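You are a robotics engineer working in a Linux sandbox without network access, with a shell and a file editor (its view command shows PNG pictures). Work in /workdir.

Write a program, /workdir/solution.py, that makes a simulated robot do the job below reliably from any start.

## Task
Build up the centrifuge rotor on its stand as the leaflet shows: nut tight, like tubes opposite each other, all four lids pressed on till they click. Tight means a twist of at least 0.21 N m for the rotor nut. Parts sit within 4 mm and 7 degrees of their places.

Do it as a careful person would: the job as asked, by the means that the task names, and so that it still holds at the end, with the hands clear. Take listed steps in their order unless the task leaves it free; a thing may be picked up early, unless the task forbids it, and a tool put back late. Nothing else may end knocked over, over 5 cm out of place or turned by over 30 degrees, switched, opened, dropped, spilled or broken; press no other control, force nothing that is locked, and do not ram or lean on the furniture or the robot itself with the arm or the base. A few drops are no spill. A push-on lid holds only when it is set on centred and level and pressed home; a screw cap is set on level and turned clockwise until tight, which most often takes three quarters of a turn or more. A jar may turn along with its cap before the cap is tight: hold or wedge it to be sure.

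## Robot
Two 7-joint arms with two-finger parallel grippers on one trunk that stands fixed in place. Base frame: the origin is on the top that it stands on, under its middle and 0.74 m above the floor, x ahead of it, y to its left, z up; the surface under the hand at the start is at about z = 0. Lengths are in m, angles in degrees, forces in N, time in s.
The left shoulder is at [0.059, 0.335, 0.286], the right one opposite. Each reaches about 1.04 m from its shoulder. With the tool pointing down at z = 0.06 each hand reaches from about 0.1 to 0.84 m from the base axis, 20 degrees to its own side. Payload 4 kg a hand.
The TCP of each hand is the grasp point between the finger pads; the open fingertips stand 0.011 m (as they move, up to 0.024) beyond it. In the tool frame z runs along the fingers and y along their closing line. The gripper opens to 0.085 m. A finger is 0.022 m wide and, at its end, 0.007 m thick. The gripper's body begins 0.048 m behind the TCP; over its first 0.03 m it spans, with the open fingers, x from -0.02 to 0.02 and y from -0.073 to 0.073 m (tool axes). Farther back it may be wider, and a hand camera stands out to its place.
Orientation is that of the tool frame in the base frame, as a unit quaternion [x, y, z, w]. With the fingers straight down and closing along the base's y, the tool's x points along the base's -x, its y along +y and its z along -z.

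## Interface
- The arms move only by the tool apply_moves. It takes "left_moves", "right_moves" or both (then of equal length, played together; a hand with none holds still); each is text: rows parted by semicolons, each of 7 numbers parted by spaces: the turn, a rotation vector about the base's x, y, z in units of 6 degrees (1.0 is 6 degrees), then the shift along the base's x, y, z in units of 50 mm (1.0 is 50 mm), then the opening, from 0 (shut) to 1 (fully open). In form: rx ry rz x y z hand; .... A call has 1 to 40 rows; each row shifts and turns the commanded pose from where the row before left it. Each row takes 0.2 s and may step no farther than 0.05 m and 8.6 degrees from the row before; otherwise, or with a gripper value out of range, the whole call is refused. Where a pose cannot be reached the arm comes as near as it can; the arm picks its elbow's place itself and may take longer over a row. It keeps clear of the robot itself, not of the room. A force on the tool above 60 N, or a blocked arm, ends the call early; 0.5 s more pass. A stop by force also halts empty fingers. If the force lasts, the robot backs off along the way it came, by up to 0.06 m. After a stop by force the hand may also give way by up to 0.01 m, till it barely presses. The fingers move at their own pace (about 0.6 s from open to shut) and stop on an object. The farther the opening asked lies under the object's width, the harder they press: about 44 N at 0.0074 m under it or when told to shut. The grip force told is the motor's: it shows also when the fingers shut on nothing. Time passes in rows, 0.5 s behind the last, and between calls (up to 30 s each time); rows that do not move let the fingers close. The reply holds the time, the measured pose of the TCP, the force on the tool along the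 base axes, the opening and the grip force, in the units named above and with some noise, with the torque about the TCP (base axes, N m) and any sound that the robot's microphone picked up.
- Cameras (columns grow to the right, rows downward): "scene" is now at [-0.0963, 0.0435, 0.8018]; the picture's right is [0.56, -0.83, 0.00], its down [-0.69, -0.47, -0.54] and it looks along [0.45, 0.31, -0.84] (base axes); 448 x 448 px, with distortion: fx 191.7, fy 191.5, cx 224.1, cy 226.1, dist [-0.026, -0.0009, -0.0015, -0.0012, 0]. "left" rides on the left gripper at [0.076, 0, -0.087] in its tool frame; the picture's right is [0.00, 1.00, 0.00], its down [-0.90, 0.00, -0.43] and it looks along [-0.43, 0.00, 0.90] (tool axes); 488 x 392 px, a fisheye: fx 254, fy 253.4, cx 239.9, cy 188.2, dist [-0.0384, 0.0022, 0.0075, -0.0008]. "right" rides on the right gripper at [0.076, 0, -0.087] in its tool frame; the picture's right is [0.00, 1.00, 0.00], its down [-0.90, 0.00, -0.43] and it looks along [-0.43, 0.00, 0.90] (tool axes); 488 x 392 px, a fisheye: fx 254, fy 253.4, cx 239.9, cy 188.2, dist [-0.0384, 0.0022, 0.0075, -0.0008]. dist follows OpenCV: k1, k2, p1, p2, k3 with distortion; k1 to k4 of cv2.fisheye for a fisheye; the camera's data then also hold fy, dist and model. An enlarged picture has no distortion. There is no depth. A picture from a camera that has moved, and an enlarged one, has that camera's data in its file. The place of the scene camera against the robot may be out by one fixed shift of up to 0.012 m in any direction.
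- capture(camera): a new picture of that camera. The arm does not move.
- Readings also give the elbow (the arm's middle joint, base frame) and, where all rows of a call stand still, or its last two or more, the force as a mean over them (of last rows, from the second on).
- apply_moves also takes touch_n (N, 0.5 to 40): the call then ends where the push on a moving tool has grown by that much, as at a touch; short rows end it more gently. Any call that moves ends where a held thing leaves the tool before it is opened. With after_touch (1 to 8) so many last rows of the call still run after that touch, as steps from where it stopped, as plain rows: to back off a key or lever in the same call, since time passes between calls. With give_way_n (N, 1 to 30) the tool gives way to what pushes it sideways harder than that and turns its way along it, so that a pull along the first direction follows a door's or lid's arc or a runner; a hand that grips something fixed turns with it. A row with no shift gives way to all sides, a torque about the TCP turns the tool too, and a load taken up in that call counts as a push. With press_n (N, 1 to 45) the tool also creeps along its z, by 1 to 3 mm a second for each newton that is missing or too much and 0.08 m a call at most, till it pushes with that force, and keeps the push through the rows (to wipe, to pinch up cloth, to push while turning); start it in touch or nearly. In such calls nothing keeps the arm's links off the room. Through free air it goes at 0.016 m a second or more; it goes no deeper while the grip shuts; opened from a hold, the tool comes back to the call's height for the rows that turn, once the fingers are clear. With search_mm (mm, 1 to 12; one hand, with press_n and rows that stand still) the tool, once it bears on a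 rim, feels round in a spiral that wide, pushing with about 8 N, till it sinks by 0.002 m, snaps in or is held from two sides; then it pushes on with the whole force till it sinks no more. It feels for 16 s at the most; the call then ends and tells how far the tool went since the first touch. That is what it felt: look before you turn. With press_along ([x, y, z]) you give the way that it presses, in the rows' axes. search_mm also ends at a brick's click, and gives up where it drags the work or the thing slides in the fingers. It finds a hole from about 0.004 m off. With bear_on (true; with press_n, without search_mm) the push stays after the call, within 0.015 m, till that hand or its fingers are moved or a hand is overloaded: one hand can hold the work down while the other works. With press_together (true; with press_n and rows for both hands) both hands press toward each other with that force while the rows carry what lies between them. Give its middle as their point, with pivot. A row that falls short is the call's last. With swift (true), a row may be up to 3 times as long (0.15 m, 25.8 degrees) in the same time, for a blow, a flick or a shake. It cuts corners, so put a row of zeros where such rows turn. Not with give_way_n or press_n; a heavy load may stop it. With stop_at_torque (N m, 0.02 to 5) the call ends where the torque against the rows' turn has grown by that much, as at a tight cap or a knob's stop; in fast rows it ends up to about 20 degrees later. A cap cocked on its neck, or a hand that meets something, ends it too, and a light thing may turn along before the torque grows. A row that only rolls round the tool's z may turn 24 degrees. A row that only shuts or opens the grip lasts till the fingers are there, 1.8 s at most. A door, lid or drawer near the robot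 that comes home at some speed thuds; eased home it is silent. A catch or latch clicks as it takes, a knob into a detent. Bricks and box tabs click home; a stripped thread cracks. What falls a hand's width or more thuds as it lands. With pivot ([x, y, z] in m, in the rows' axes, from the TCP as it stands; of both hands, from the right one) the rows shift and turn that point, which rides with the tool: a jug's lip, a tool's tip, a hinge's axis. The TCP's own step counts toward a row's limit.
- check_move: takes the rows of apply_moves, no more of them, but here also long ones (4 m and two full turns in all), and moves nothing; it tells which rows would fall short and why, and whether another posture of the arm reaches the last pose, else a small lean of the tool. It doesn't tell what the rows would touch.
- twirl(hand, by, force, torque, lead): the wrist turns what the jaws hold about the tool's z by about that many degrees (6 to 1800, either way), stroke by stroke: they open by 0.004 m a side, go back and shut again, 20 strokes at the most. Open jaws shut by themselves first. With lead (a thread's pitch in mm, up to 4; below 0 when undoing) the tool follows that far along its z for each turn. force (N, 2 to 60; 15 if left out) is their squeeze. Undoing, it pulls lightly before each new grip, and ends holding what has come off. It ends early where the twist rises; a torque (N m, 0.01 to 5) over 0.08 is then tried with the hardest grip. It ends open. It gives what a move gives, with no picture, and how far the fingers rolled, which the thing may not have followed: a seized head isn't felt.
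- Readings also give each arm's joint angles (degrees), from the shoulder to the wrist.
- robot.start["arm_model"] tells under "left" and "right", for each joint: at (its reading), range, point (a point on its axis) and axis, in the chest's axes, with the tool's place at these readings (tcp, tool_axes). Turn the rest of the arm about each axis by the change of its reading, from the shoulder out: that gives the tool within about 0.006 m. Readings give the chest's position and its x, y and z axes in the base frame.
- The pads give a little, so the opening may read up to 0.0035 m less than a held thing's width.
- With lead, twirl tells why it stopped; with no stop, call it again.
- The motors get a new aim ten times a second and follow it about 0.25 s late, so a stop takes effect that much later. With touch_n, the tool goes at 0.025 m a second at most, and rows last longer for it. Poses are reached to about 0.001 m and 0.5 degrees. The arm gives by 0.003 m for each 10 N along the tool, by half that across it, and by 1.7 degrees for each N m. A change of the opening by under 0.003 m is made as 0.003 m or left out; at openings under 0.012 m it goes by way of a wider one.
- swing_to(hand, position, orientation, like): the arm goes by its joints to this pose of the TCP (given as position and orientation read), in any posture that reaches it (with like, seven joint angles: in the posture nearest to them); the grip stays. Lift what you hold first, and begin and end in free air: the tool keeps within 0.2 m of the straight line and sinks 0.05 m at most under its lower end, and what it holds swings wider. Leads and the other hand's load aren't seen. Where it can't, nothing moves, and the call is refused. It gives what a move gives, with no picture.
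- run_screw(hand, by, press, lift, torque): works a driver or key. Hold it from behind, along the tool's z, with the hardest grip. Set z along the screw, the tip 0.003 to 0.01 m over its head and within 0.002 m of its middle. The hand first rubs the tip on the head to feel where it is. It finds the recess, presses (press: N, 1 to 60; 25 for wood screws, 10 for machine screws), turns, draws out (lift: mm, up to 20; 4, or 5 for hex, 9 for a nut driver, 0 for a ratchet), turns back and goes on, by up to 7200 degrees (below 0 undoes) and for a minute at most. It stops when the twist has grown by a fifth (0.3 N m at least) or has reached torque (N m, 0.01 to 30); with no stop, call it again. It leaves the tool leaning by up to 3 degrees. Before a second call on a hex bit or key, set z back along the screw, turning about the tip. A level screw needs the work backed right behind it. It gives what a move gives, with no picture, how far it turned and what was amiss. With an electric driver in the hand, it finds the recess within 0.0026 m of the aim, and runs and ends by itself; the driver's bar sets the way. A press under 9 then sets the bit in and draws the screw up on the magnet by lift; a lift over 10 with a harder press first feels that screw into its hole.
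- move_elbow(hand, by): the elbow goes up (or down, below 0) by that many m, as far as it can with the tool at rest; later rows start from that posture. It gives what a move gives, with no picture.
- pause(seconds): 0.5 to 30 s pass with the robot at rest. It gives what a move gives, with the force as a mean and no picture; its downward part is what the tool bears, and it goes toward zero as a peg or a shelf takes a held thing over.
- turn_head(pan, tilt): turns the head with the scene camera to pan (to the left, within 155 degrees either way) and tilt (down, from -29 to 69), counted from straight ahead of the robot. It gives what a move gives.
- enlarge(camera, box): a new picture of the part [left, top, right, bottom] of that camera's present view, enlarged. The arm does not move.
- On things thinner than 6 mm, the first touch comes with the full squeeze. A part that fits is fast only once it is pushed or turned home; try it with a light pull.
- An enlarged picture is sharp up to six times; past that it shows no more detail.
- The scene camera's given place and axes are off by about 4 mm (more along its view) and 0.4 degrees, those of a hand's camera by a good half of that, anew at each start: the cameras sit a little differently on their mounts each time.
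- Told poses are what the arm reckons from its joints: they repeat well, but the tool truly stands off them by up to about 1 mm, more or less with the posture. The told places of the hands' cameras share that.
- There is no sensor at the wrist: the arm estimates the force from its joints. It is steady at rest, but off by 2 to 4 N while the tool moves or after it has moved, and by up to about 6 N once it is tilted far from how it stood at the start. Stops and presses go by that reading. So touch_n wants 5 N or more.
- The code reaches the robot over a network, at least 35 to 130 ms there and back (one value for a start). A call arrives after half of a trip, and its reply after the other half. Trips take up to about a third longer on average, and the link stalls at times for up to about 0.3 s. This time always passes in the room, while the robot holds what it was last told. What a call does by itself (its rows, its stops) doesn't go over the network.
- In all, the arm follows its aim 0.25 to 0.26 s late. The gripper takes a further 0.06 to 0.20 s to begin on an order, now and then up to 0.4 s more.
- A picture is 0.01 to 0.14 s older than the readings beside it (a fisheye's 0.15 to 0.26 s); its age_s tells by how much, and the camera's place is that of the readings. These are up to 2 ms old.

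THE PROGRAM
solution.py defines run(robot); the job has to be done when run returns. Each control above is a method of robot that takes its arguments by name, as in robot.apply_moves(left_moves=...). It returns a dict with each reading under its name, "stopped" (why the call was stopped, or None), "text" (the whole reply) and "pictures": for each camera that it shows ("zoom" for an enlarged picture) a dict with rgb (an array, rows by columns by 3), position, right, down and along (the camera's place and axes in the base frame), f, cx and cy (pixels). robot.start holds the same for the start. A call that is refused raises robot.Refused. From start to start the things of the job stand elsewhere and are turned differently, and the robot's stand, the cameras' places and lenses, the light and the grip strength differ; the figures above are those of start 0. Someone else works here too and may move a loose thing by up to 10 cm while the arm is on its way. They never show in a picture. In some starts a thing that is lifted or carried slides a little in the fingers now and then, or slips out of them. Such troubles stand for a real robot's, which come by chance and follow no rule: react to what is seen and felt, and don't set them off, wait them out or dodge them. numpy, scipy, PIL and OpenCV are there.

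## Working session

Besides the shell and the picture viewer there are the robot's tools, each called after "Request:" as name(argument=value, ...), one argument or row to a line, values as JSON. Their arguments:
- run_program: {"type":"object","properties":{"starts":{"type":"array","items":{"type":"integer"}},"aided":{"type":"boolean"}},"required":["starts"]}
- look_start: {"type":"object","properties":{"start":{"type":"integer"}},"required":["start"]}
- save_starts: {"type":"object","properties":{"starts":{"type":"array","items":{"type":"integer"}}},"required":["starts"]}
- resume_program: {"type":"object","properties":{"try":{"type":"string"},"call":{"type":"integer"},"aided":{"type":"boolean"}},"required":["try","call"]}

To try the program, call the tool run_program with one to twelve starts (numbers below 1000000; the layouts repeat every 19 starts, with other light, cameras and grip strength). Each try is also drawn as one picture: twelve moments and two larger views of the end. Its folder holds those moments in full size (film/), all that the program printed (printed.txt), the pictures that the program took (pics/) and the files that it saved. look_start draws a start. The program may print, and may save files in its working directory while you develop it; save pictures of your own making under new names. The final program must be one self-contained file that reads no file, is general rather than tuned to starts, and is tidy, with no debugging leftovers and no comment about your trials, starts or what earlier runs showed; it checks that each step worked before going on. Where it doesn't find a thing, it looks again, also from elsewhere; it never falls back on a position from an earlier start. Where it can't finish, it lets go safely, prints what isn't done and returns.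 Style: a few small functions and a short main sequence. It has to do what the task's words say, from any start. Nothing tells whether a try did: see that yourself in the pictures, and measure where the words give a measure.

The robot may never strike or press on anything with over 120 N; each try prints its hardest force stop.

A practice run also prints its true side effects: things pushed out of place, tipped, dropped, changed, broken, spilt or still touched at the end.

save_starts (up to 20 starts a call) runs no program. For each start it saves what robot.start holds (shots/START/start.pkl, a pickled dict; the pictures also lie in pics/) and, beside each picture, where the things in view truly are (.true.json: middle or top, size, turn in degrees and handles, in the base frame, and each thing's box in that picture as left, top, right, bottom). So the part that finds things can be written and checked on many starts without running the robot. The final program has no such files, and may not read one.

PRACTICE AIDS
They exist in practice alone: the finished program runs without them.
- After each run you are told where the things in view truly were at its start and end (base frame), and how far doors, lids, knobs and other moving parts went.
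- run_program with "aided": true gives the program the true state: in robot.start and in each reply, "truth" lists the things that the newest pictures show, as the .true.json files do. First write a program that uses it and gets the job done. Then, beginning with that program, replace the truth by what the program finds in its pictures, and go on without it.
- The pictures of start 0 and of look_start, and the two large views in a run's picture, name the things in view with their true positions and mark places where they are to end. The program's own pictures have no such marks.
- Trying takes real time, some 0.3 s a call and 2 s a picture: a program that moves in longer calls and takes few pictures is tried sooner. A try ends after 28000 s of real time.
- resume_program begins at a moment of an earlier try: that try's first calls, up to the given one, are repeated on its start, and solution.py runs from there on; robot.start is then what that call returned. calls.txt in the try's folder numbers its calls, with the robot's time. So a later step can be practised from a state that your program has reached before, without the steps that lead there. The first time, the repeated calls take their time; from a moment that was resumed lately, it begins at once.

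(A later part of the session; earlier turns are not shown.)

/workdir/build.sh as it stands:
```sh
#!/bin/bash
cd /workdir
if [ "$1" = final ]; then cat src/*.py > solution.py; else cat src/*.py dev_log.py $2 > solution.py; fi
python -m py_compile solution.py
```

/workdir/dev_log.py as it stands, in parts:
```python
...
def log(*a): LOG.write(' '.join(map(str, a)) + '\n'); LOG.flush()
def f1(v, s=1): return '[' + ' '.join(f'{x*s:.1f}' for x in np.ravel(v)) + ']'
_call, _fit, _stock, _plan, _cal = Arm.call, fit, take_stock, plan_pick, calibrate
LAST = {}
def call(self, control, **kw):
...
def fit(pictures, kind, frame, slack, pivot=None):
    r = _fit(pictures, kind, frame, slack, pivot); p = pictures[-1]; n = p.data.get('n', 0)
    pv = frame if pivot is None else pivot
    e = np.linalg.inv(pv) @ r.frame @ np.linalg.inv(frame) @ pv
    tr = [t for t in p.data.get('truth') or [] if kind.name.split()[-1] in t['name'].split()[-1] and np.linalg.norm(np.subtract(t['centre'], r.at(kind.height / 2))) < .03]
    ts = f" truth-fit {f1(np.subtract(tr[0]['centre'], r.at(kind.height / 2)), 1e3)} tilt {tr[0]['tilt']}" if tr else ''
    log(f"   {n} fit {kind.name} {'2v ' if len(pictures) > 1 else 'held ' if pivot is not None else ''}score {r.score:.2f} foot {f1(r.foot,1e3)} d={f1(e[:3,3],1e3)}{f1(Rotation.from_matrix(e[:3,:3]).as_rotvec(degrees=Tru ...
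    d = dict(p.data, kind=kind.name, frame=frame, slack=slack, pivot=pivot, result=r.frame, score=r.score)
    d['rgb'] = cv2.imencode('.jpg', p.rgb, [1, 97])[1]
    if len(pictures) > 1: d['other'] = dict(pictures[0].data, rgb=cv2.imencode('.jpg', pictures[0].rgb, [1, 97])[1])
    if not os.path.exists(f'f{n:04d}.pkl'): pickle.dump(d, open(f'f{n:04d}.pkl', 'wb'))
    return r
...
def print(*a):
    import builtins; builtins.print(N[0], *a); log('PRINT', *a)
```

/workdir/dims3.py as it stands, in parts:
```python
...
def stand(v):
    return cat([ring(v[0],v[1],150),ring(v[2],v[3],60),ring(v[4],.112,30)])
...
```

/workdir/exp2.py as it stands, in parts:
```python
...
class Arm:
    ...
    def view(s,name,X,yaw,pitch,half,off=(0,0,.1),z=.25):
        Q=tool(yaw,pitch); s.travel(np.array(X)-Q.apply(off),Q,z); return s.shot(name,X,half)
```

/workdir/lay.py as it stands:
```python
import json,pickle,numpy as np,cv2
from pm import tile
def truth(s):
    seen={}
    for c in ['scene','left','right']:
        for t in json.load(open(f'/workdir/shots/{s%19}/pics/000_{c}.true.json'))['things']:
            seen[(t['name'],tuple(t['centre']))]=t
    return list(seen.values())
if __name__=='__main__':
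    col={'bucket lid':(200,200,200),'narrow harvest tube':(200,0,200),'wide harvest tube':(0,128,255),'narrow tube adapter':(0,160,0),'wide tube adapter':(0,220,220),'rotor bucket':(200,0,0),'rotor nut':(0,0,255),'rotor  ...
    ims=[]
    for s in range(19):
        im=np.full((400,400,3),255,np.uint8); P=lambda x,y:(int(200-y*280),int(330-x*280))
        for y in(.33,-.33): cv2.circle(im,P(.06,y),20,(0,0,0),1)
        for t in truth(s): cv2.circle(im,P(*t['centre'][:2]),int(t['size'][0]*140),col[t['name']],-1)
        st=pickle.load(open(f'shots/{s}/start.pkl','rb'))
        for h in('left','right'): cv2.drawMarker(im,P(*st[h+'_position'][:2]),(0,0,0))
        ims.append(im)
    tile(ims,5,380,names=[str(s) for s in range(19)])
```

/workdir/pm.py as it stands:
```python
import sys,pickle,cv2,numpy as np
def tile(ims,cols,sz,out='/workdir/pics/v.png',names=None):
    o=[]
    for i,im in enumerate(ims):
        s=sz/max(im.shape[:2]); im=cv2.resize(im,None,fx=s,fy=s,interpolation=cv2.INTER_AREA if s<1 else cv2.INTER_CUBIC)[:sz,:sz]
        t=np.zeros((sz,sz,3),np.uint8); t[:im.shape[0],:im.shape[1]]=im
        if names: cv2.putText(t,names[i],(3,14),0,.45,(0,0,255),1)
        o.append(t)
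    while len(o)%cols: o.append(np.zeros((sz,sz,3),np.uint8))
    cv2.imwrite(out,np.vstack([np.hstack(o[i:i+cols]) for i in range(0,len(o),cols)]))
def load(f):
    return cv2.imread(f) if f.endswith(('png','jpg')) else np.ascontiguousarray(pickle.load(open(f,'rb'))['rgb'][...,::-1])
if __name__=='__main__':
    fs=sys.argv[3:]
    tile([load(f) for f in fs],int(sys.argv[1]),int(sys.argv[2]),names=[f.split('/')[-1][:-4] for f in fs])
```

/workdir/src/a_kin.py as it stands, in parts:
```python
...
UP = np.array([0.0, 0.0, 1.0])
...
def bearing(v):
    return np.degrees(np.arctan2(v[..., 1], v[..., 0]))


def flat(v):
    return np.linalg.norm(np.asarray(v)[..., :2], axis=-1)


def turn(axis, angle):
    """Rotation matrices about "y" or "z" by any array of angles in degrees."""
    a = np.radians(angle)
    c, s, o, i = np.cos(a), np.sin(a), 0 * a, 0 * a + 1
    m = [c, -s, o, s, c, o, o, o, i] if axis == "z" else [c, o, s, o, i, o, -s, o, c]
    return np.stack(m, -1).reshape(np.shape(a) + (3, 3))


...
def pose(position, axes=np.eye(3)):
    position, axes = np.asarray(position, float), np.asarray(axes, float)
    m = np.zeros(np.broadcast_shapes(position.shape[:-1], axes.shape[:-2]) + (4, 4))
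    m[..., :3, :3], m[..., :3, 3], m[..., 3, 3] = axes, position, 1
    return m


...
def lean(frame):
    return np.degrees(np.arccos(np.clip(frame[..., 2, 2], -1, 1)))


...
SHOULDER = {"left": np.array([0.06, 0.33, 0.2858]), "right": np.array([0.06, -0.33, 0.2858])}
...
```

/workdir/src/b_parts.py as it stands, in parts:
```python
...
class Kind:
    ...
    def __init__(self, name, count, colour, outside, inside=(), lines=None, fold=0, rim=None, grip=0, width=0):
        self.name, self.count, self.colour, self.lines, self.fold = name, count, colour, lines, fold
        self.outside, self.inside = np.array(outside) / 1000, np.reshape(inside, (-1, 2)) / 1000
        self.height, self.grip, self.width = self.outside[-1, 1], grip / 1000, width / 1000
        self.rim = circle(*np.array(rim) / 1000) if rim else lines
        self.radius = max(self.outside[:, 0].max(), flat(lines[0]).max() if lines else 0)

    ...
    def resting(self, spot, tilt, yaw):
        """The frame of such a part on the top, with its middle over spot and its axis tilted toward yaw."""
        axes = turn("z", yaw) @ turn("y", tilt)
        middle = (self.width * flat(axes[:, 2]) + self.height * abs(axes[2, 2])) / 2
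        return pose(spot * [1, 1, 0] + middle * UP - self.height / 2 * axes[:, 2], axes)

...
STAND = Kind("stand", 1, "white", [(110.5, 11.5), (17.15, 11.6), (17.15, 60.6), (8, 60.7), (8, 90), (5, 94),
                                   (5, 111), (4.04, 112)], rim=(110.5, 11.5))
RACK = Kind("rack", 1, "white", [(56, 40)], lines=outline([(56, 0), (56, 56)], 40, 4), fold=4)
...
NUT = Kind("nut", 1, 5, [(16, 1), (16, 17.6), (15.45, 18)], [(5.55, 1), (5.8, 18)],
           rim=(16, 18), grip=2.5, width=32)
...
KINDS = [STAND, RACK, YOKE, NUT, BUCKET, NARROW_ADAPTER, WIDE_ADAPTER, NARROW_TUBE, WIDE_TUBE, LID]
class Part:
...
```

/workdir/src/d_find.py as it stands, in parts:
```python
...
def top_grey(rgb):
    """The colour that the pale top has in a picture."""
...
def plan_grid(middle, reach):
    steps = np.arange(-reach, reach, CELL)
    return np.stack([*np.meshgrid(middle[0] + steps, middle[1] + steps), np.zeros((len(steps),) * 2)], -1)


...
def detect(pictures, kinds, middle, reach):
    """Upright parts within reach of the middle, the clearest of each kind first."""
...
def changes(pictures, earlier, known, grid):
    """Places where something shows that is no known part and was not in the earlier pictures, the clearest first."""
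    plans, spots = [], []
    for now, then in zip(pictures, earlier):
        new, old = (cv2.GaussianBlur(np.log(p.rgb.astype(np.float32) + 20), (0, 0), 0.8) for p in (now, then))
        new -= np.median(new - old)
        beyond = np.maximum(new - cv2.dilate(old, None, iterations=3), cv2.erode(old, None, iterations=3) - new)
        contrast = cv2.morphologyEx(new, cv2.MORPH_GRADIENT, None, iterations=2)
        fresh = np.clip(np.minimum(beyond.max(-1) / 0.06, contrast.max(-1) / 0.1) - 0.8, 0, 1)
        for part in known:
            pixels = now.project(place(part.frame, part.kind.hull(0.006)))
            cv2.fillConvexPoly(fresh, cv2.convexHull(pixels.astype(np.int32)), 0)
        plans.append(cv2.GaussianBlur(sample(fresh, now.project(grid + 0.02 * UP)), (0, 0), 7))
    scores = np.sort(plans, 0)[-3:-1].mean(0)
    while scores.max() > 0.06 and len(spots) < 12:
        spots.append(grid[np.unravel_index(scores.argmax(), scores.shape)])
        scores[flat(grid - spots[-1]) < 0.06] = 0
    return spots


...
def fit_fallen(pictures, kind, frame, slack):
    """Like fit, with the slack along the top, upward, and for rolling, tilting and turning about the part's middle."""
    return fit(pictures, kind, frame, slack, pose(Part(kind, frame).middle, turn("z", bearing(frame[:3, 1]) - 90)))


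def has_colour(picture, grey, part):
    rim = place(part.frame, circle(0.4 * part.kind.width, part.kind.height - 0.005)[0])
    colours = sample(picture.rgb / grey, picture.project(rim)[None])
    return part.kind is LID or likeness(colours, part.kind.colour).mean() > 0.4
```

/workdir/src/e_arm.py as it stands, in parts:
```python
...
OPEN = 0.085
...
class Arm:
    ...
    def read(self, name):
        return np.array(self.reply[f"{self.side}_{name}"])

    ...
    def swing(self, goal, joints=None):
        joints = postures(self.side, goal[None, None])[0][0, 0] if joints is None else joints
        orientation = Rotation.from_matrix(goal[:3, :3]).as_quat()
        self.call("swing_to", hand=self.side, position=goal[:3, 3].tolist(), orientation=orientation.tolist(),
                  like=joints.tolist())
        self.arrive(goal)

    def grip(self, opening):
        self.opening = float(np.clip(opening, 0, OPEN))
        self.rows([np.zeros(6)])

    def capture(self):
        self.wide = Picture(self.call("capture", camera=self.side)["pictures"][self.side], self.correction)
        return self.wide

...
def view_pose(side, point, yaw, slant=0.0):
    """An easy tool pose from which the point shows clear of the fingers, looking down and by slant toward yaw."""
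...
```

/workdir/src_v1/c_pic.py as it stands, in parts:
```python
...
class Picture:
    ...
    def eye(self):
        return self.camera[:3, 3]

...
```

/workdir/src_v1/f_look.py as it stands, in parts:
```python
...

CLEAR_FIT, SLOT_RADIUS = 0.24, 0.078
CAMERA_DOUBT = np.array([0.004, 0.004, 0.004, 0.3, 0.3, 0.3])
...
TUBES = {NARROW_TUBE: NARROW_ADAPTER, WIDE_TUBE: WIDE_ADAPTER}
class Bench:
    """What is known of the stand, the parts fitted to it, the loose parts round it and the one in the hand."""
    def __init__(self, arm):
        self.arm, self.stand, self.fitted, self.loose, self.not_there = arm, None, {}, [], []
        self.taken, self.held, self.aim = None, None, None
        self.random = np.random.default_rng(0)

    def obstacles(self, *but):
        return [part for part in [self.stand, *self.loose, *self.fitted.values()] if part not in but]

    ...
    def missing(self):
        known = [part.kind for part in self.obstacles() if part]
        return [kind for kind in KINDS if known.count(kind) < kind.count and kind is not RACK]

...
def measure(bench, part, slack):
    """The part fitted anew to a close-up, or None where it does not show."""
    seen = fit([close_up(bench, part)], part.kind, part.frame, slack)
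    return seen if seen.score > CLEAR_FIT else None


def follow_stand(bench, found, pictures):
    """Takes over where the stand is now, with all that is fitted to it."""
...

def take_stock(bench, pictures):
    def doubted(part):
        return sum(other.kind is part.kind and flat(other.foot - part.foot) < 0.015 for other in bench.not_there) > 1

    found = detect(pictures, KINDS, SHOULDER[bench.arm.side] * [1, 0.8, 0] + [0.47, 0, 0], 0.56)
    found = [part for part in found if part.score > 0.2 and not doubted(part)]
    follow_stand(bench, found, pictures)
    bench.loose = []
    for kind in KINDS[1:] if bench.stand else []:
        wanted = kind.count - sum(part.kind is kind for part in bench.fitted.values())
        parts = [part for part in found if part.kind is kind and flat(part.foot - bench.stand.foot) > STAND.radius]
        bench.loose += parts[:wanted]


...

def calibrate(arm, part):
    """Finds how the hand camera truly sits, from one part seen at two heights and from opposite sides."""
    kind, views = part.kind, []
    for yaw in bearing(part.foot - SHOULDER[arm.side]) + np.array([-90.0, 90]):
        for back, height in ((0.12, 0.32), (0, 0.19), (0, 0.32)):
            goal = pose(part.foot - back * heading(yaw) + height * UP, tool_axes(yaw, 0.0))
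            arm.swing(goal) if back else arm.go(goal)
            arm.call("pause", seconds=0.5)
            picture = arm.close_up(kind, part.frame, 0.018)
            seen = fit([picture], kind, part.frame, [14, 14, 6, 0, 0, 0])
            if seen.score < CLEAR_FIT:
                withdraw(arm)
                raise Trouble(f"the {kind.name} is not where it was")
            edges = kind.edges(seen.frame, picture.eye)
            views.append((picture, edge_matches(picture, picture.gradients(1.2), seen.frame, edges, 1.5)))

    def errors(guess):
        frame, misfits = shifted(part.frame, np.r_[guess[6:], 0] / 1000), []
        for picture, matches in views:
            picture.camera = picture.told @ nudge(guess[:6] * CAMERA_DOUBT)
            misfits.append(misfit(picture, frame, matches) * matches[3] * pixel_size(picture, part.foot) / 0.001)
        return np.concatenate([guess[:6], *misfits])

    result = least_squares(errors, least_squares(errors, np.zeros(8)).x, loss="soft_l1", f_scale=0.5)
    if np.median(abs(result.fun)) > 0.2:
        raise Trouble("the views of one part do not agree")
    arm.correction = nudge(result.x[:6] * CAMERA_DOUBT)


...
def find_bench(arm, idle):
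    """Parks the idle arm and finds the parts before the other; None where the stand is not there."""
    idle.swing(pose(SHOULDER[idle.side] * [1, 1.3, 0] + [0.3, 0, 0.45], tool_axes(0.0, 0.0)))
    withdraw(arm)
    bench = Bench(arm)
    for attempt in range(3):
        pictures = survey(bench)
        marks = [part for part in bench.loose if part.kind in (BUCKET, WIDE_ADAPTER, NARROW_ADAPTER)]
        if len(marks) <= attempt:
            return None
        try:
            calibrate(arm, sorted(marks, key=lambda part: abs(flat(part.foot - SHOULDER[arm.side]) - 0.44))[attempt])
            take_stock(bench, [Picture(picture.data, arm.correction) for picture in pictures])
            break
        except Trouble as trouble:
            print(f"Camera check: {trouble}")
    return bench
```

```bash
cd /workdir && python - <<'E'
def sub(path, old, new, count=1):
    s=open(path).read()
    assert s.count(old)>=1, (path, old)
    open(path,'w').write(s.replace(old,new,count))
def cut(path, a, b, new):
    s=open(path).read(); i=s.index(a); j=s.index(b,i) if b else len(s)
    open(path,'w').write(s[:i]+new+s[j:])
f='src/f_look.py'
sub(f,'''        self.arm, self.stand, self.fitted, self.loose, self.not_there = arm, None, {}, [], []
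        self.taken, self.held, self.aim = None, None, None
''','''        self.arm, self.stand, self.fitted, self.loose = arm, None, {}, []
        self.taken, self.held, self.aim = None, None, None
        self.middle, self.first_views, self.places = SHOULDER[arm.side] * [1, 0.8, 0] + [0.47, 0, 0], [], []
''')
sub(f,'''    seen = fit([close_up(bench, part)], part.kind, part.frame, slack)
''','''    seen = fit([close_up(bench, part)], part.kind, part.frame, slack, None if part.upright else pose(part.middle))
''')
cut(f,'def take_stock(','def calibrate(','''def view(arm, point, yaw, slant=0.0):
    arm.swing(view_pose(arm.side, point, yaw, slant))
    arm.call("pause", seconds=0.5)


def take_stock(bench, pictures):
    found = [part for part in detect(pictures, KINDS, bench.middle, REACH) if part.score > 0.2]
    follow_stand(bench, found, pictures)
    bench.loose = []
    for kind in KINDS[1:] if bench.stand else []:
        wanted = kind.count - sum(part.kind is kind for part in bench.fitted.values())
        parts = [part for part in found if part.kind is kind and flat(part.foot - bench.stand.foot) > STAND.radius]
        bench.loose += parts[:wanted]


def examine(bench, spot):
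    """Looks from above, then toward both ends, for a missing part near the spot in any position; gives it or None."""
    arm = bench.arm
    view(arm, spot, 0.0)
    grey, pictures = top_grey(arm.capture().rgb), [close_up(bench, Part(STAND, pose(spot)), 0.0)]
    positions = [(0.0, 0.0), (180.0, 0.0)] + [(tilt, yaw) for tilt in (45.0, 90.0) for yaw in np.arange(0.0, 360, 45)]
    guesses = [fit_fallen(pictures, kind, kind.resting(spot, tilt, yaw), [40, 40, 8, 0, 15 * (0 < tilt < 180), 45])
               for kind in bench.missing() for tilt, yaw in positions]
    guesses = [part for part in guesses if part.score > 0.2 and has_colour(pictures[0], grey, part)]
    if not guesses:
        return None
    best = max(guesses, key=lambda part: part.score)
    for yaw in bearing(best.frame[:3, 2]) + np.array([0, 180]):
        view(arm, best.middle, yaw, 0.45)
        pictures.append(close_up(bench, best, 0.025))
    ways = [fit_fallen(pictures, best.kind, best.frame @ end, [4, 4, 12, 0, 10, 10]) for end in best.kind.ends]
    seen = max(ways, key=lambda part: part.score)
    return seen if seen.score > CLEAR_FIT else None


def find_strays(bench, pictures, known):
    """Keeps the known parts that still stand where they stood, and examines what is new till none is missing."""
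    def stays(part, others):
        return any(other.kind is part.kind and flat(other.middle - part.middle) < 0.008 for other in others)

    moved = [part for part in bench.loose if not stays(part, known)]
    racks = [part for part in moved if part.kind is RACK]
    bench.loose = [part for part in known if stays(part, bench.loose)] + racks
    spots = changes(pictures, bench.first_views, bench.obstacles(bench.stand), plan_grid(bench.middle, REACH))
    for spot in spots + [part.foot for part in moved if part.score > 0.5]:
        if bench.missing() and all(flat(part.middle - spot) > 0.6 * part.kind.height for part in bench.loose):
            bench.loose += filter(None, [examine(bench, spot)])


def survey(bench):
    """Looks over the top in front of the arm, and again from other sides while parts are missing."""
    arm, pictures = bench.arm, []
    outward = np.sign(SHOULDER[arm.side][1])
    spots = [(x, y) for y, order in ((-0.18, 1), (0.12, -1)) for x in (0.14, 0.36, 0.58, 0.8)[::order]]
    arm.grip(OPEN)
    for yaw, offset in ((0, 0), (70, 0.08), (-70, -0.08)):
        for x, y in spots:
            view(arm, SHOULDER[arm.side] * [1, 1, 0] + [x + offset, y * outward, 0], yaw)
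            pictures.append(arm.capture())
        known = bench.loose
        take_stock(bench, pictures)
        if bench.first_views:
            find_strays(bench, pictures, known)
        if not bench.stand or not bench.missing():
            break
    return pictures


''')
sub(f,'CLEAR_FIT, SLOT_RADIUS = 0.24, 0.078','CLEAR_FIT, SLOT_RADIUS, REACH = 0.24, 0.078, 0.56')
sub(f,'''            print(f"Camera check: {trouble}")
    return bench''','''            print(f"Camera check: {trouble}")
    bench.first_views, bench.places = pictures, [part.foot for part in bench.loose if part.kind not in (RACK, *TUBES)]
    return bench''')
sub('src/b_parts.py','''        self.radius = max(''','''        self.ends = np.eye(4), pose(self.height * UP, turn("y", 180.0))
        self.radius = max(''')
E
cat > x_exam.py <<'E'

_ex = examine
def examine(bench, spot):
    log('EXAMINE', f1(spot, 1e3), [k.name for k in bench.missing()]); PICS.clear(); QUIET[0] = True; t = time.time()
    r = _ex(bench, spot); QUIET[0] = False
    pickle.dump((spot, [p.data for p in PICS], bench.arm.wide.data, [k.name for k in bench.missing()]), open(f'e{N[0]:04d}.pkl', 'wb'))
    log('  ->', r and (r.kind.name, f1(r.middle, 1e3), 'tilt', round(lean(r.frame)), 'yaw', round(bearing(r.frame[:3, 2])), round(r.score, 2)), round(time.time() - t))
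    return r
PICS = []
_cu = close_up
def close_up(*a):
    PICS.append(_cu(*a)); return PICS[-1]
def run(robot):
    import glob
    robot.start = {**robot.pause(seconds=0.5), **robot.capture(camera='left')}
    robot.start['pictures'] = {**robot.start['pictures'], **robot.capture(camera='right')['pictures']}
    side = 'left' if abs(robot.start['right_position'][2] - .45) < .01 else 'right'
    arm = Arm(robot, side); bench = Bench(arm)
    me = arm.capture().rgb.astype(float)
    runs = [sorted(glob.glob(f'/workdir/runs/018_start{s}/w*.pkl')) for s in (51, 52, 53, 54)]
    fs = min(runs, key=lambda fs: abs(pickle.load(open(fs[-1], 'rb'))['rgb'] - me).mean()); log(fs[0])
    arm.correction = pickle.load(open(fs[-1], 'rb'))['corr']
    bench.first_views = [Picture(pickle.load(open(f, 'rb')), arm.correction) for f in fs[:8]]
    take_stock(bench, bench.first_views)
    pictures = [Picture(pickle.load(open(f, 'rb')), arm.correction) for f in fs[-16:-8]]
    known = [p for p in bench.loose if p.kind is not NUT]; take_stock(bench, pictures); find_strays(bench, pictures, known)
    log('END', [k.name for k in bench.missing()])
E
python - <<'E'
s=open('/workdir/dev_log.py').read()
s=s.replace("    r = _fit(pictures, kind, frame, slack, pivot); p = pictures[-1]; n = p.data.get('n', 0)\n","    r = _fit(pictures, kind, frame, slack, pivot); p = pictures[-1]; n = p.data.get('n', 0)\n    if QUIET[0] and len(pictures) == 1: return r\n")
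s=s.replace("LAST = {}","LAST = {}; QUIET = [False]")
open('/workdir/dev_log.py','w').write(s)
E
./build.sh dev x_exam.py; tail -1 runs/018*/calls.txt
```

```text
tail: option used in invalid context -- 1
```

Request:
resume_program(
  try="018_start51",
  call=167,
  aided=true,
)

```text
start 51: the program ran to its end; ended at 771 s after 86 calls; force stops 0; side effects: rot lid2 on the floor; picture: runs/019_start51/film.png
truly, at the start (base frame, m): rotor stand middle [0.607, 0.322, 0.056], turned 176.0 degrees; rotor yoke middle [0.871, 0.265, 0.017], turned 165.0 degrees; rotor bucket middle [0.488, 0.514, 0.04], turned -11.0 degrees; wide tube adapter middle [0.892, 0.427, 0.044], turned -54.0 degrees; wide harvest tube middle [0.199, 0.303, 0.058], turned 115.0 degrees; rotor bucket middle [0.348, 0.457, 0.04], turned -87.0 degrees; narrow tube adapter middle [0.579, 0.524, 0.044], turned 56.0 degrees; narrow harvest tube middle [0.444, 0.264, 0.063], turned 172.0 degrees; rotor bucket middle [0.43, 0.421, 0.04], turned 1.0 degrees; wide tube adapter middle [0.463, 0.592, 0.044], turned -165.0 degrees; wide harvest tube middle [0.297, 0.286, 0.058], turned -171.0 degrees; rotor bucket middle [0.32, 0.38, 0.04], turned -90.0 degrees; narrow tube adapter middle [0.722, 0.544, 0.044], turned 156.0 degrees; narrow harvest tube middle [0.381, 0.273, 0.063], turned 172.0 degrees; rotor nut middle [0.3, 0.542, 0.009], turned -53.0 degrees; bucket lid middle [0.231, 0.434, 0.03], turned 55.0 degrees
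truly, at the end (base frame, m): rotor stand middle [0.607, 0.322, 0.056], turned 176.0 degrees; rotor yoke middle [0.871, 0.265, 0.017], turned 165.0 degrees; rotor bucket middle [0.488, 0.514, 0.04], turned -11.0 degrees; wide tube adapter middle [0.892, 0.427, 0.044], turned -54.0 degrees; wide harvest tube middle [0.198, 0.302, 0.058], turned 116.0 degrees; rotor bucket middle [0.348, 0.457, 0.04], turned -87.0 degrees; narrow tube adapter middle [0.597, 0.485, 0.022], turned 23.0 degrees; narrow harvest tube middle [0.443, 0.266, 0.063], turned -173.0 degrees; rotor bucket middle [0.431, 0.42, 0.04], turned 1.0 degrees; wide tube adapter middle [0.464, 0.591, 0.044], turned -162.0 degrees; wide harvest tube middle [0.236, 0.321, 0.016], turned 40.0 degrees; rotor bucket middle [0.32, 0.381, 0.04], turned -94.0 degrees; narrow tube adapter middle [0.722, 0.544, 0.044], turned 156.0 degrees; narrow harvest tube middle [0.381, 0.273, 0.063], turned 172.0 degrees; rotor nut middle [0.292, 0.544, 0.016], turned -101.0 degrees; bucket lid middle [0.231, 0.434, 0.03], turned 55.0 degrees
```

```bash
cd /workdir && ls runs | tail -2; grep -v "swing " runs/$(ls runs | tail -1)/log.txt | cut -c1-250
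```

```text
018_start54
019_start51
/workdir/runs/018_start51/w0005.pkl
STOCK [('stand', '[607.5 324.0]', 0.83), ('rack', '[412.5 239.0]', 0.46), ('yoke', '[872.5 266.5]', 0.34), ('nut', '[302.5 544.0]', 0.75), ('bucket', '[322.5 381.5]', 0.59), ('bucket', '[490.0 516.5]', 0.56), ('bucket', '[432.5 421.5]', 0.55), ('buck
STOCK [('stand', '[607.5 321.5]', 0.83), ('rack', '[412.5 239.0]', 0.48), ('yoke', '[870.0 266.5]', 0.35), ('nut', '[292.5 544.0]', 0.52), ('bucket', '[350.0 459.0]', 0.61), ('bucket', '[322.5 384.0]', 0.57), ('bucket', '[490.0 516.5]', 0.54), ('buck
EXAMINE [602.5 471.5 0.0] ['nut', 'narrow adapter', 'wide tube', 'lid']
   11 fit narrow adapter 2v score 0.41 foot [615.1 444.0 22.5] d=[-0.0 0.1 -0.3][0.0 -0.1 -0.4] truth-fit [-0.8 0.6 0.6] tilt 90
   11 fit narrow adapter 2v score 0.42 foot [580.3 524.8 21.3] d=[0.0 0.1 0.2][-0.0 -0.8 -0.1] truth-fit [-0.8 0.5 0.1] tilt 90
  -> ('narrow adapter', '[597.8 484.5 21.9]', 'tilt', 89, 'yaw', -67, np.float64(0.42)) 87
EXAMINE [297.5 209.0 0.0] ['nut', 'wide tube', 'lid']
   21 fit lid 2v score 0.22 foot [242.2 211.8 -21.4] d=[-0.4 -0.2 -4.4][0.0 0.4 -0.2]
   21 fit lid 2v score 0.20 foot [300.2 209.0 -5.4] d=[-2.1 -0.9 15.5][0.0 -7.3 0.2]
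  -> None 71
EXAMINE [292.5 544.0 0.0] ['nut', 'wide tube', 'lid']
   31 fit lid 2v score 0.28 foot [349.2 455.9 1.0] d=[0.0 0.1 0.6][0.0 -0.2 -0.3]
   31 fit lid 2v score 0.26 foot [350.6 457.0 71.8] d=[0.1 0.6 11.5][0.0 -5.8 51.9]
  -> ('lid', '[349.9 454.7 31.0]', 'tilt', 3, 'yaw', -58, np.float64(0.28)) 76
EXAMINE [645.0 429.0 0.0] ['nut', 'wide tube', 'lid']
   41 fit lid 2v score 0.15 foot [570.6 454.5 3.3] d=[-4.4 -4.7 16.7][-0.0 13.6 -1.4]
   41 fit lid 2v score 0.16 foot [627.0 478.7 -26.7] d=[-0.1 -5.7 4.5][-0.0 21.6 1.7]
  -> None 70
EXAMINE [240.0 191.5 0.0] ['nut', 'wide tube', 'lid']
   51 fit lid 2v score 0.40 foot [245.0 208.8 27.8] d=[-0.2 -0.3 3.8][0.0 -0.4 0.6]
   51 fit lid 2v score 0.34 foot [303.0 206.9 27.1] d=[-2.1 -0.4 3.0][0.0 0.9 0.7]
  -> ('lid', '[275.0 207.8 28.1]', 'tilt', 89, 'yaw', -2, np.float64(0.4)) 67
EXAMINE [255.0 251.5 0.0] ['nut', 'wide tube']
   61 fit wide tube 2v score 0.33 foot [181.1 314.3 0.1] d=[-0.7 3.8 -19.9][0.0 5.0 -17.9] truth-fit [8.2 -6.3 1.4] tilt 0
   61 fit wide tube 2v score 0.27 foot [203.4 298.4 144.7] d=[-0.6 -1.5 11.9][0.0 0.1 -1.0]
  -> ('wide tube', '[189.8 308.3 56.6]', 'tilt', 11, 'yaw', -34, np.float64(0.33)) 65
EXAMINE [585.0 414.0 0.0] ['nut']
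  -> None 17
EXAMINE [587.5 596.5 0.0] ['nut']
  -> None 21
EXAMINE [542.5 474.0 0.0] ['nut']
  -> None 19
EXAMINE [292.5 544.0 0.0] ['nut']
   83 fit nut 2v score 0.24 foot [282.6 545.4 53.7] d=[0.0 0.5 -3.5][0.0 -1.1 0.6]
   83 fit nut 2v score 0.25 foot [301.1 541.3 53.7] d=[1.0 0.1 -2.9][0.0 -1.7 0.3]
  -> ('nut', '[292.2 543.0 54.0]', 'tilt', 88, 'yaw', 169, np.float64(0.25)) 43
END []
```

```bash
cd /workdir && sed -i 's/(0, 0), 7))/(0, 0), 10))/; s/scores.max() > 0.06 and/scores.max() > 0.04 and/' src/d_find.py && cat > x_exam.py <<'E'

def run(robot):
    import glob
    robot.start = {**robot.pause(seconds=0.5), **robot.capture(camera='left')}
    robot.start['pictures'] = {**robot.start['pictures'], **robot.capture(camera='right')['pictures']}
    side = 'left' if abs(robot.start['right_position'][2] - .45) < .01 else 'right'
    arm = Arm(robot, side); bench = Bench(arm)
    me = arm.capture().rgb.astype(float)
    runs = [sorted(glob.glob(f'/workdir/runs/018_start{s}/w*.pkl')) for s in (51, 52, 53, 54)]
    fs = min(runs, key=lambda fs: abs(pickle.load(open(fs[-1], 'rb'))['rgb'] - me).mean()); log(fs[0])
    arm.correction = pickle.load(open(fs[-1], 'rb'))['corr']
    bench.first_views = [Picture(pickle.load(open(f, 'rb')), arm.correction) for f in fs[:8]]
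    take_stock(bench, bench.first_views)
    pictures = [Picture(pickle.load(open(f, 'rb')), arm.correction) for f in fs[-16:-8]]
    known = [p for p in bench.loose if p.kind is not NUT]; take_stock(bench, pictures)
    stays = lambda part, others: any(other.kind is part.kind and flat(other.middle - part.middle) < 0.008 for other in others)
    moved = [part for part in bench.loose if not stays(part, known) and part.score > .3 and part.kind is not RACK]
    bench.loose = [part for part in known if stays(part, bench.loose)]
    spots = changes(pictures, bench.first_views, bench.obstacles(bench.stand), plan_grid(bench.middle, REACH))[:6]
    spots += [p.foot for p in moved if min(flat(np.array(spots) - p.foot)) > .03]
    for spot in spots:
        out = []
        for yaw, slant in ((0., 0), (0., .45), (120., .45), (240., .45)):
            try: view(arm, spot + .02 * UP, yaw, slant)
            except Trouble as e: log(e); continue
            out.append(arm.close_up(STAND, pose(spot), 0.).data)
        pickle.dump((spot, out, arm.capture().data, [k.name for k in bench.missing()], [(p.kind.name, p.frame) for p in bench.obstacles()]), open(f'e{N[0]:04d}.pkl', 'wb'))
E
./build.sh dev x_exam.py
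```

```text
(no output)
```

Request:
resume_program(
  try="018_start51",
  call=167,
  aided=true,
)

```text
start 51: the program ran to its end; ended at 619 s after 95 calls; force stops 0; side effects: rot lid2 on the floor; picture: runs/020_start51/film.png
truly, at the start (base frame, m): rotor stand middle [0.607, 0.322, 0.056], turned 176.0 degrees; rotor yoke middle [0.871, 0.265, 0.017], turned 165.0 degrees; rotor bucket middle [0.488, 0.514, 0.04], turned -11.0 degrees; wide tube adapter middle [0.892, 0.427, 0.044], turned -54.0 degrees; wide harvest tube middle [0.199, 0.303, 0.058], turned 115.0 degrees; rotor bucket middle [0.348, 0.457, 0.04], turned -87.0 degrees; narrow tube adapter middle [0.579, 0.524, 0.044], turned 56.0 degrees; narrow harvest tube middle [0.444, 0.264, 0.063], turned 172.0 degrees; rotor bucket middle [0.43, 0.421, 0.04], turned 1.0 degrees; wide tube adapter middle [0.463, 0.592, 0.044], turned -165.0 degrees; wide harvest tube middle [0.297, 0.286, 0.058], turned -171.0 degrees; rotor bucket middle [0.32, 0.38, 0.04], turned -90.0 degrees; narrow tube adapter middle [0.722, 0.544, 0.044], turned 156.0 degrees; narrow harvest tube middle [0.381, 0.273, 0.063], turned 172.0 degrees; rotor nut middle [0.3, 0.542, 0.009], turned -53.0 degrees; bucket lid middle [0.231, 0.434, 0.03], turned 55.0 degrees
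truly, at the end (base frame, m): rotor stand middle [0.607, 0.322, 0.056], turned 176.0 degrees; rotor yoke middle [0.871, 0.265, 0.017], turned 165.0 degrees; rotor bucket middle [0.488, 0.514, 0.04], turned -11.0 degrees; wide tube adapter middle [0.892, 0.427, 0.044], turned -54.0 degrees; wide harvest tube middle [0.198, 0.302, 0.058], turned 116.0 degrees; rotor bucket middle [0.348, 0.457, 0.04], turned -87.0 degrees; narrow tube adapter middle [0.597, 0.485, 0.022], turned 23.0 degrees; narrow harvest tube middle [0.443, 0.266, 0.063], turned -173.0 degrees; rotor bucket middle [0.431, 0.42, 0.04], turned 1.0 degrees; wide tube adapter middle [0.464, 0.591, 0.044], turned -162.0 degrees; wide harvest tube middle [0.236, 0.321, 0.016], turned 40.0 degrees; rotor bucket middle [0.32, 0.381, 0.04], turned -94.0 degrees; narrow tube adapter middle [0.722, 0.544, 0.044], turned 156.0 degrees; narrow harvest tube middle [0.381, 0.273, 0.063], turned 172.0 degrees; rotor nut middle [0.292, 0.544, 0.016], turned -101.0 degrees; bucket lid middle [0.231, 0.434, 0.03], turned 55.0 degrees
```

Request:
resume_program(
  try="018_start52",
  call=172,
  aided=true,
)

```text
start 52: the program ran to its end; ended at 654 s after 108 calls; force stops 0; side effects: none; picture: runs/021_start52/film.png
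truly, at the start (base frame, m): rotor stand middle [0.6, 0.324, 0.056], turned 179.0 degrees; rotor yoke middle [0.866, 0.288, 0.017], turned -71.0 degrees; rotor bucket middle [0.502, 0.48, 0.04], turned -90.0 degrees; wide tube adapter middle [0.597, 0.478, 0.044], turned -13.0 degrees; wide harvest tube middle [0.447, 0.412, 0.058], turned -117.0 degrees; rotor bucket middle [0.403, 0.518, 0.04], turned -123.0 degrees; narrow tube adapter middle [0.899, 0.459, 0.044], turned -171.0 degrees; narrow harvest tube middle [0.421, 0.305, 0.063], turned -173.0 degrees; rotor bucket middle [0.285, 0.514, 0.04], turned 91.0 degrees; wide tube adapter middle [0.614, 0.57, 0.044], turned -41.0 degrees; wide harvest tube middle [0.307, 0.169, 0.058], turned -174.0 degrees; rotor bucket middle [0.316, 0.402, 0.04], turned -94.0 degrees; narrow tube adapter middle [0.673, 0.481, 0.044], turned 86.0 degrees; narrow harvest tube middle [0.357, 0.297, 0.063], turned -173.0 degrees; rotor nut middle [0.392, 0.368, 0.009], turned -172.0 degrees; bucket lid middle [0.193, 0.427, 0.03], turned 143.0 degrees
truly, at the end (base frame, m): rotor stand middle [0.6, 0.324, 0.056], turned 179.0 degrees; rotor yoke middle [0.866, 0.288, 0.017], turned -71.0 degrees; rotor bucket middle [0.511, 0.479, 0.04], turned -92.0 degrees; wide tube adapter middle [0.594, 0.41, 0.033], turned -3.0 degrees; wide harvest tube middle [0.351, 0.451, 0.016], turned -103.0 degrees; rotor bucket middle [0.403, 0.519, 0.04], turned -125.0 degrees; narrow tube adapter middle [0.899, 0.459, 0.044], turned -171.0 degrees; narrow harvest tube middle [0.419, 0.307, 0.063], turned -158.0 degrees; rotor bucket middle [0.285, 0.514, 0.04], turned 91.0 degrees; wide tube adapter middle [0.614, 0.57, 0.044], turned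 -41.0 degrees; wide harvest tube middle [0.307, 0.169, 0.058], turned -174.0 degrees; rotor bucket middle [0.316, 0.402, 0.04], turned -94.0 degrees; narrow tube adapter middle [0.714, 0.402, 0.022], turned 28.0 degrees; narrow harvest tube middle [0.357, 0.297, 0.063], turned -173.0 degrees; rotor nut middle [0.392, 0.368, 0.009], turned -172.0 degrees; bucket lid middle [0.193, 0.427, 0.03], turned 143.0 degrees
```

Request:
resume_program(
  try="018_start53",
  call=172,
  aided=true,
)

```text
start 53: the program ran to its end; ended at 582 s after 95 calls; force stops 0; side effects: rot lid0 on the floor; rot adapter2 on the floor; rot lid3 broken; picture: runs/022_start53/film.png
truly, at the start (base frame, m): rotor stand middle [0.59, 0.313, 0.056], turned 178.0 degrees; rotor yoke middle [0.834, 0.264, 0.017], turned -176.0 degrees; rotor bucket middle [0.339, 0.435, 0.04], turned -72.0 degrees; wide tube adapter middle [0.759, 0.423, 0.044], turned -114.0 degrees; wide harvest tube middle [0.364, 0.355, 0.058], turned -46.0 degrees; rotor bucket middle [0.46, 0.489, 0.04], turned 170.0 degrees; narrow tube adapter middle [0.593, 0.487, 0.044], turned 124.0 degrees; narrow harvest tube middle [0.407, 0.254, 0.063], turned 180.0 degrees; rotor bucket middle [0.238, 0.201, 0.04], turned -91.0 degrees; wide tube adapter middle [0.687, 0.563, 0.044], turned -145.0 degrees; wide harvest tube middle [0.278, 0.336, 0.058], turned -174.0 degrees; rotor bucket middle [0.171, 0.342, 0.04], turned 97.0 degrees; narrow tube adapter middle [0.682, 0.469, 0.044], turned 0.0 degrees; narrow harvest tube middle [0.343, 0.254, 0.063], turned 180.0 degrees; rotor nut middle [0.762, 0.503, 0.009], turned -99.0 degrees; bucket lid middle [0.479, 0.591, 0.03], turned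 -162.0 degrees
truly, at the end (base frame, m): rotor stand middle [0.59, 0.313, 0.056], turned 178.0 degrees; rotor yoke middle [0.834, 0.264, 0.017], turned -176.0 degrees; rotor bucket middle [0.339, 0.435, 0.04], turned -72.0 degrees; wide tube adapter middle [0.759, 0.423, 0.044], turned -114.0 degrees; wide harvest tube middle [0.457, 0.382, 0.016], turned 146.0 degrees; rotor bucket middle [0.46, 0.489, 0.04], turned 170.0 degrees; narrow tube adapter middle [0.622, 0.48, 0.047], turned 110.0 degrees; narrow harvest tube middle [0.408, 0.256, 0.063], turned -165.0 degrees; rotor bucket middle [0.238, 0.201, 0.04], turned -91.0 degrees; wide tube adapter middle [0.698, 0.927, -0.696], turned -149.0 degrees; wide harvest tube middle [0.278, 0.336, 0.058], turned -174.0 degrees; rotor bucket middle [0.171, 0.342, 0.04], turned 97.0 degrees; narrow tube adapter middle [0.685, 0.468, 0.044], turned 2.0 degrees; narrow harvest tube middle [0.343, 0.254, 0.063], turned 180.0 degrees; rotor nut middle [0.676, 0.406, 0.009], turned -87.0 degrees; bucket lid middle [0.064, 1.307, -0.712], turned -150.0 degrees
```

Request:
resume_program(
  try="018_start54",
  call=175,
  aided=true,
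)

```text
start 54: the program ran to its end; ended at 631 s after 95 calls; force stops 0; side effects: rot lid0 on the floor; rot adapter1 on the floor; rot lid2 on the floor; picture: runs/023_start54/film.png
truly, at the start (base frame, m): rotor stand middle [0.49, -0.128, 0.056], turned 0.0 degrees; rotor yoke middle [0.234, -0.059, 0.017], turned -7.0 degrees; rotor bucket middle [0.678, -0.339, 0.04], turned 93.0 degrees; wide tube adapter middle [0.338, -0.219, 0.044], turned 102.0 degrees; wide harvest tube middle [0.558, 0.027, 0.058], turned 93.0 degrees; rotor bucket middle [0.724, -0.263, 0.04], turned 88.0 degrees; narrow tube adapter middle [0.6, -0.373, 0.044], turned 163.0 degrees; narrow harvest tube middle [0.66, -0.045, 0.063], turned -7.0 degrees; rotor bucket middle [0.539, -0.3, 0.04], turned -85.0 degrees; wide tube adapter middle [0.23, -0.325, 0.044], turned 6.0 degrees; wide harvest tube middle [0.821, -0.136, 0.058], turned 44.0 degrees; rotor bucket middle [0.714, -0.165, 0.04], turned -26.0 degrees; narrow tube adapter middle [0.084, -0.234, 0.044], turned 162.0 degrees; narrow harvest tube middle [0.724, -0.053, 0.063], turned -7.0 degrees; rotor nut middle [0.47, -0.382, 0.009], turned 149.0 degrees; bucket lid middle [0.774, -0.348, 0.03], turned 174.0 degrees
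truly, at the end (base frame, m): rotor stand middle [0.49, -0.128, 0.056], turned 0.0 degrees; rotor yoke middle [0.234, -0.059, 0.017], turned -7.0 degrees; rotor bucket middle [0.678, -0.339, 0.04], turned 93.0 degrees; wide tube adapter middle [0.337, -0.218, 0.044], turned 99.0 degrees; wide harvest tube middle [0.591, -0.043, 0.022], turned -6.0 degrees; rotor bucket middle [0.724, -0.263, 0.04], turned 88.0 degrees; narrow harvest tube middle [0.66, -0.046, 0.063], turned 9.0 degrees; rotor bucket middle [0.532, -0.302, 0.04], turned -82.0 degrees; wide tube adapter middle [0.23, -0.325, 0.044], turned 6.0 degrees; wide harvest tube middle [0.821, -0.136, 0.058], turned 44.0 degrees; rotor bucket middle [0.714, -0.165, 0.04], turned -26.0 degrees; narrow tube adapter middle [0.084, -0.234, 0.044], turned 162.0 degrees; narrow harvest tube middle [0.724, -0.053, 0.063], turned -7.0 degrees; rotor nut middle [0.442, -0.395, 0.016], turned 113.0 degrees; bucket lid middle [0.943, -0.019, 0.03], turned 82.0 degrees; bucket lid middle [0.327, -1.126, -0.71], turned -79.0 degrees
```

```bash
cd /workdir && cat > t15.py <<'E'
from dev import *
ims=[];names=[]
for f in sorted(glob.glob('runs/02[0-3]_*/e*.pkl')):
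    spot,out,w,missing,known=pickle.load(open(f,'rb'))
    ims.append(out[0]['rgb'][...,::-1].copy()); names.append(f[5:8]+f[-9:-4]+f1(spot[:2],1e3))
print(out[0]['rgb'].shape)
tile(ims,7,225,names=names)
E
timeout 300 python t15.py
```

```text
(488, 488, 3)
```

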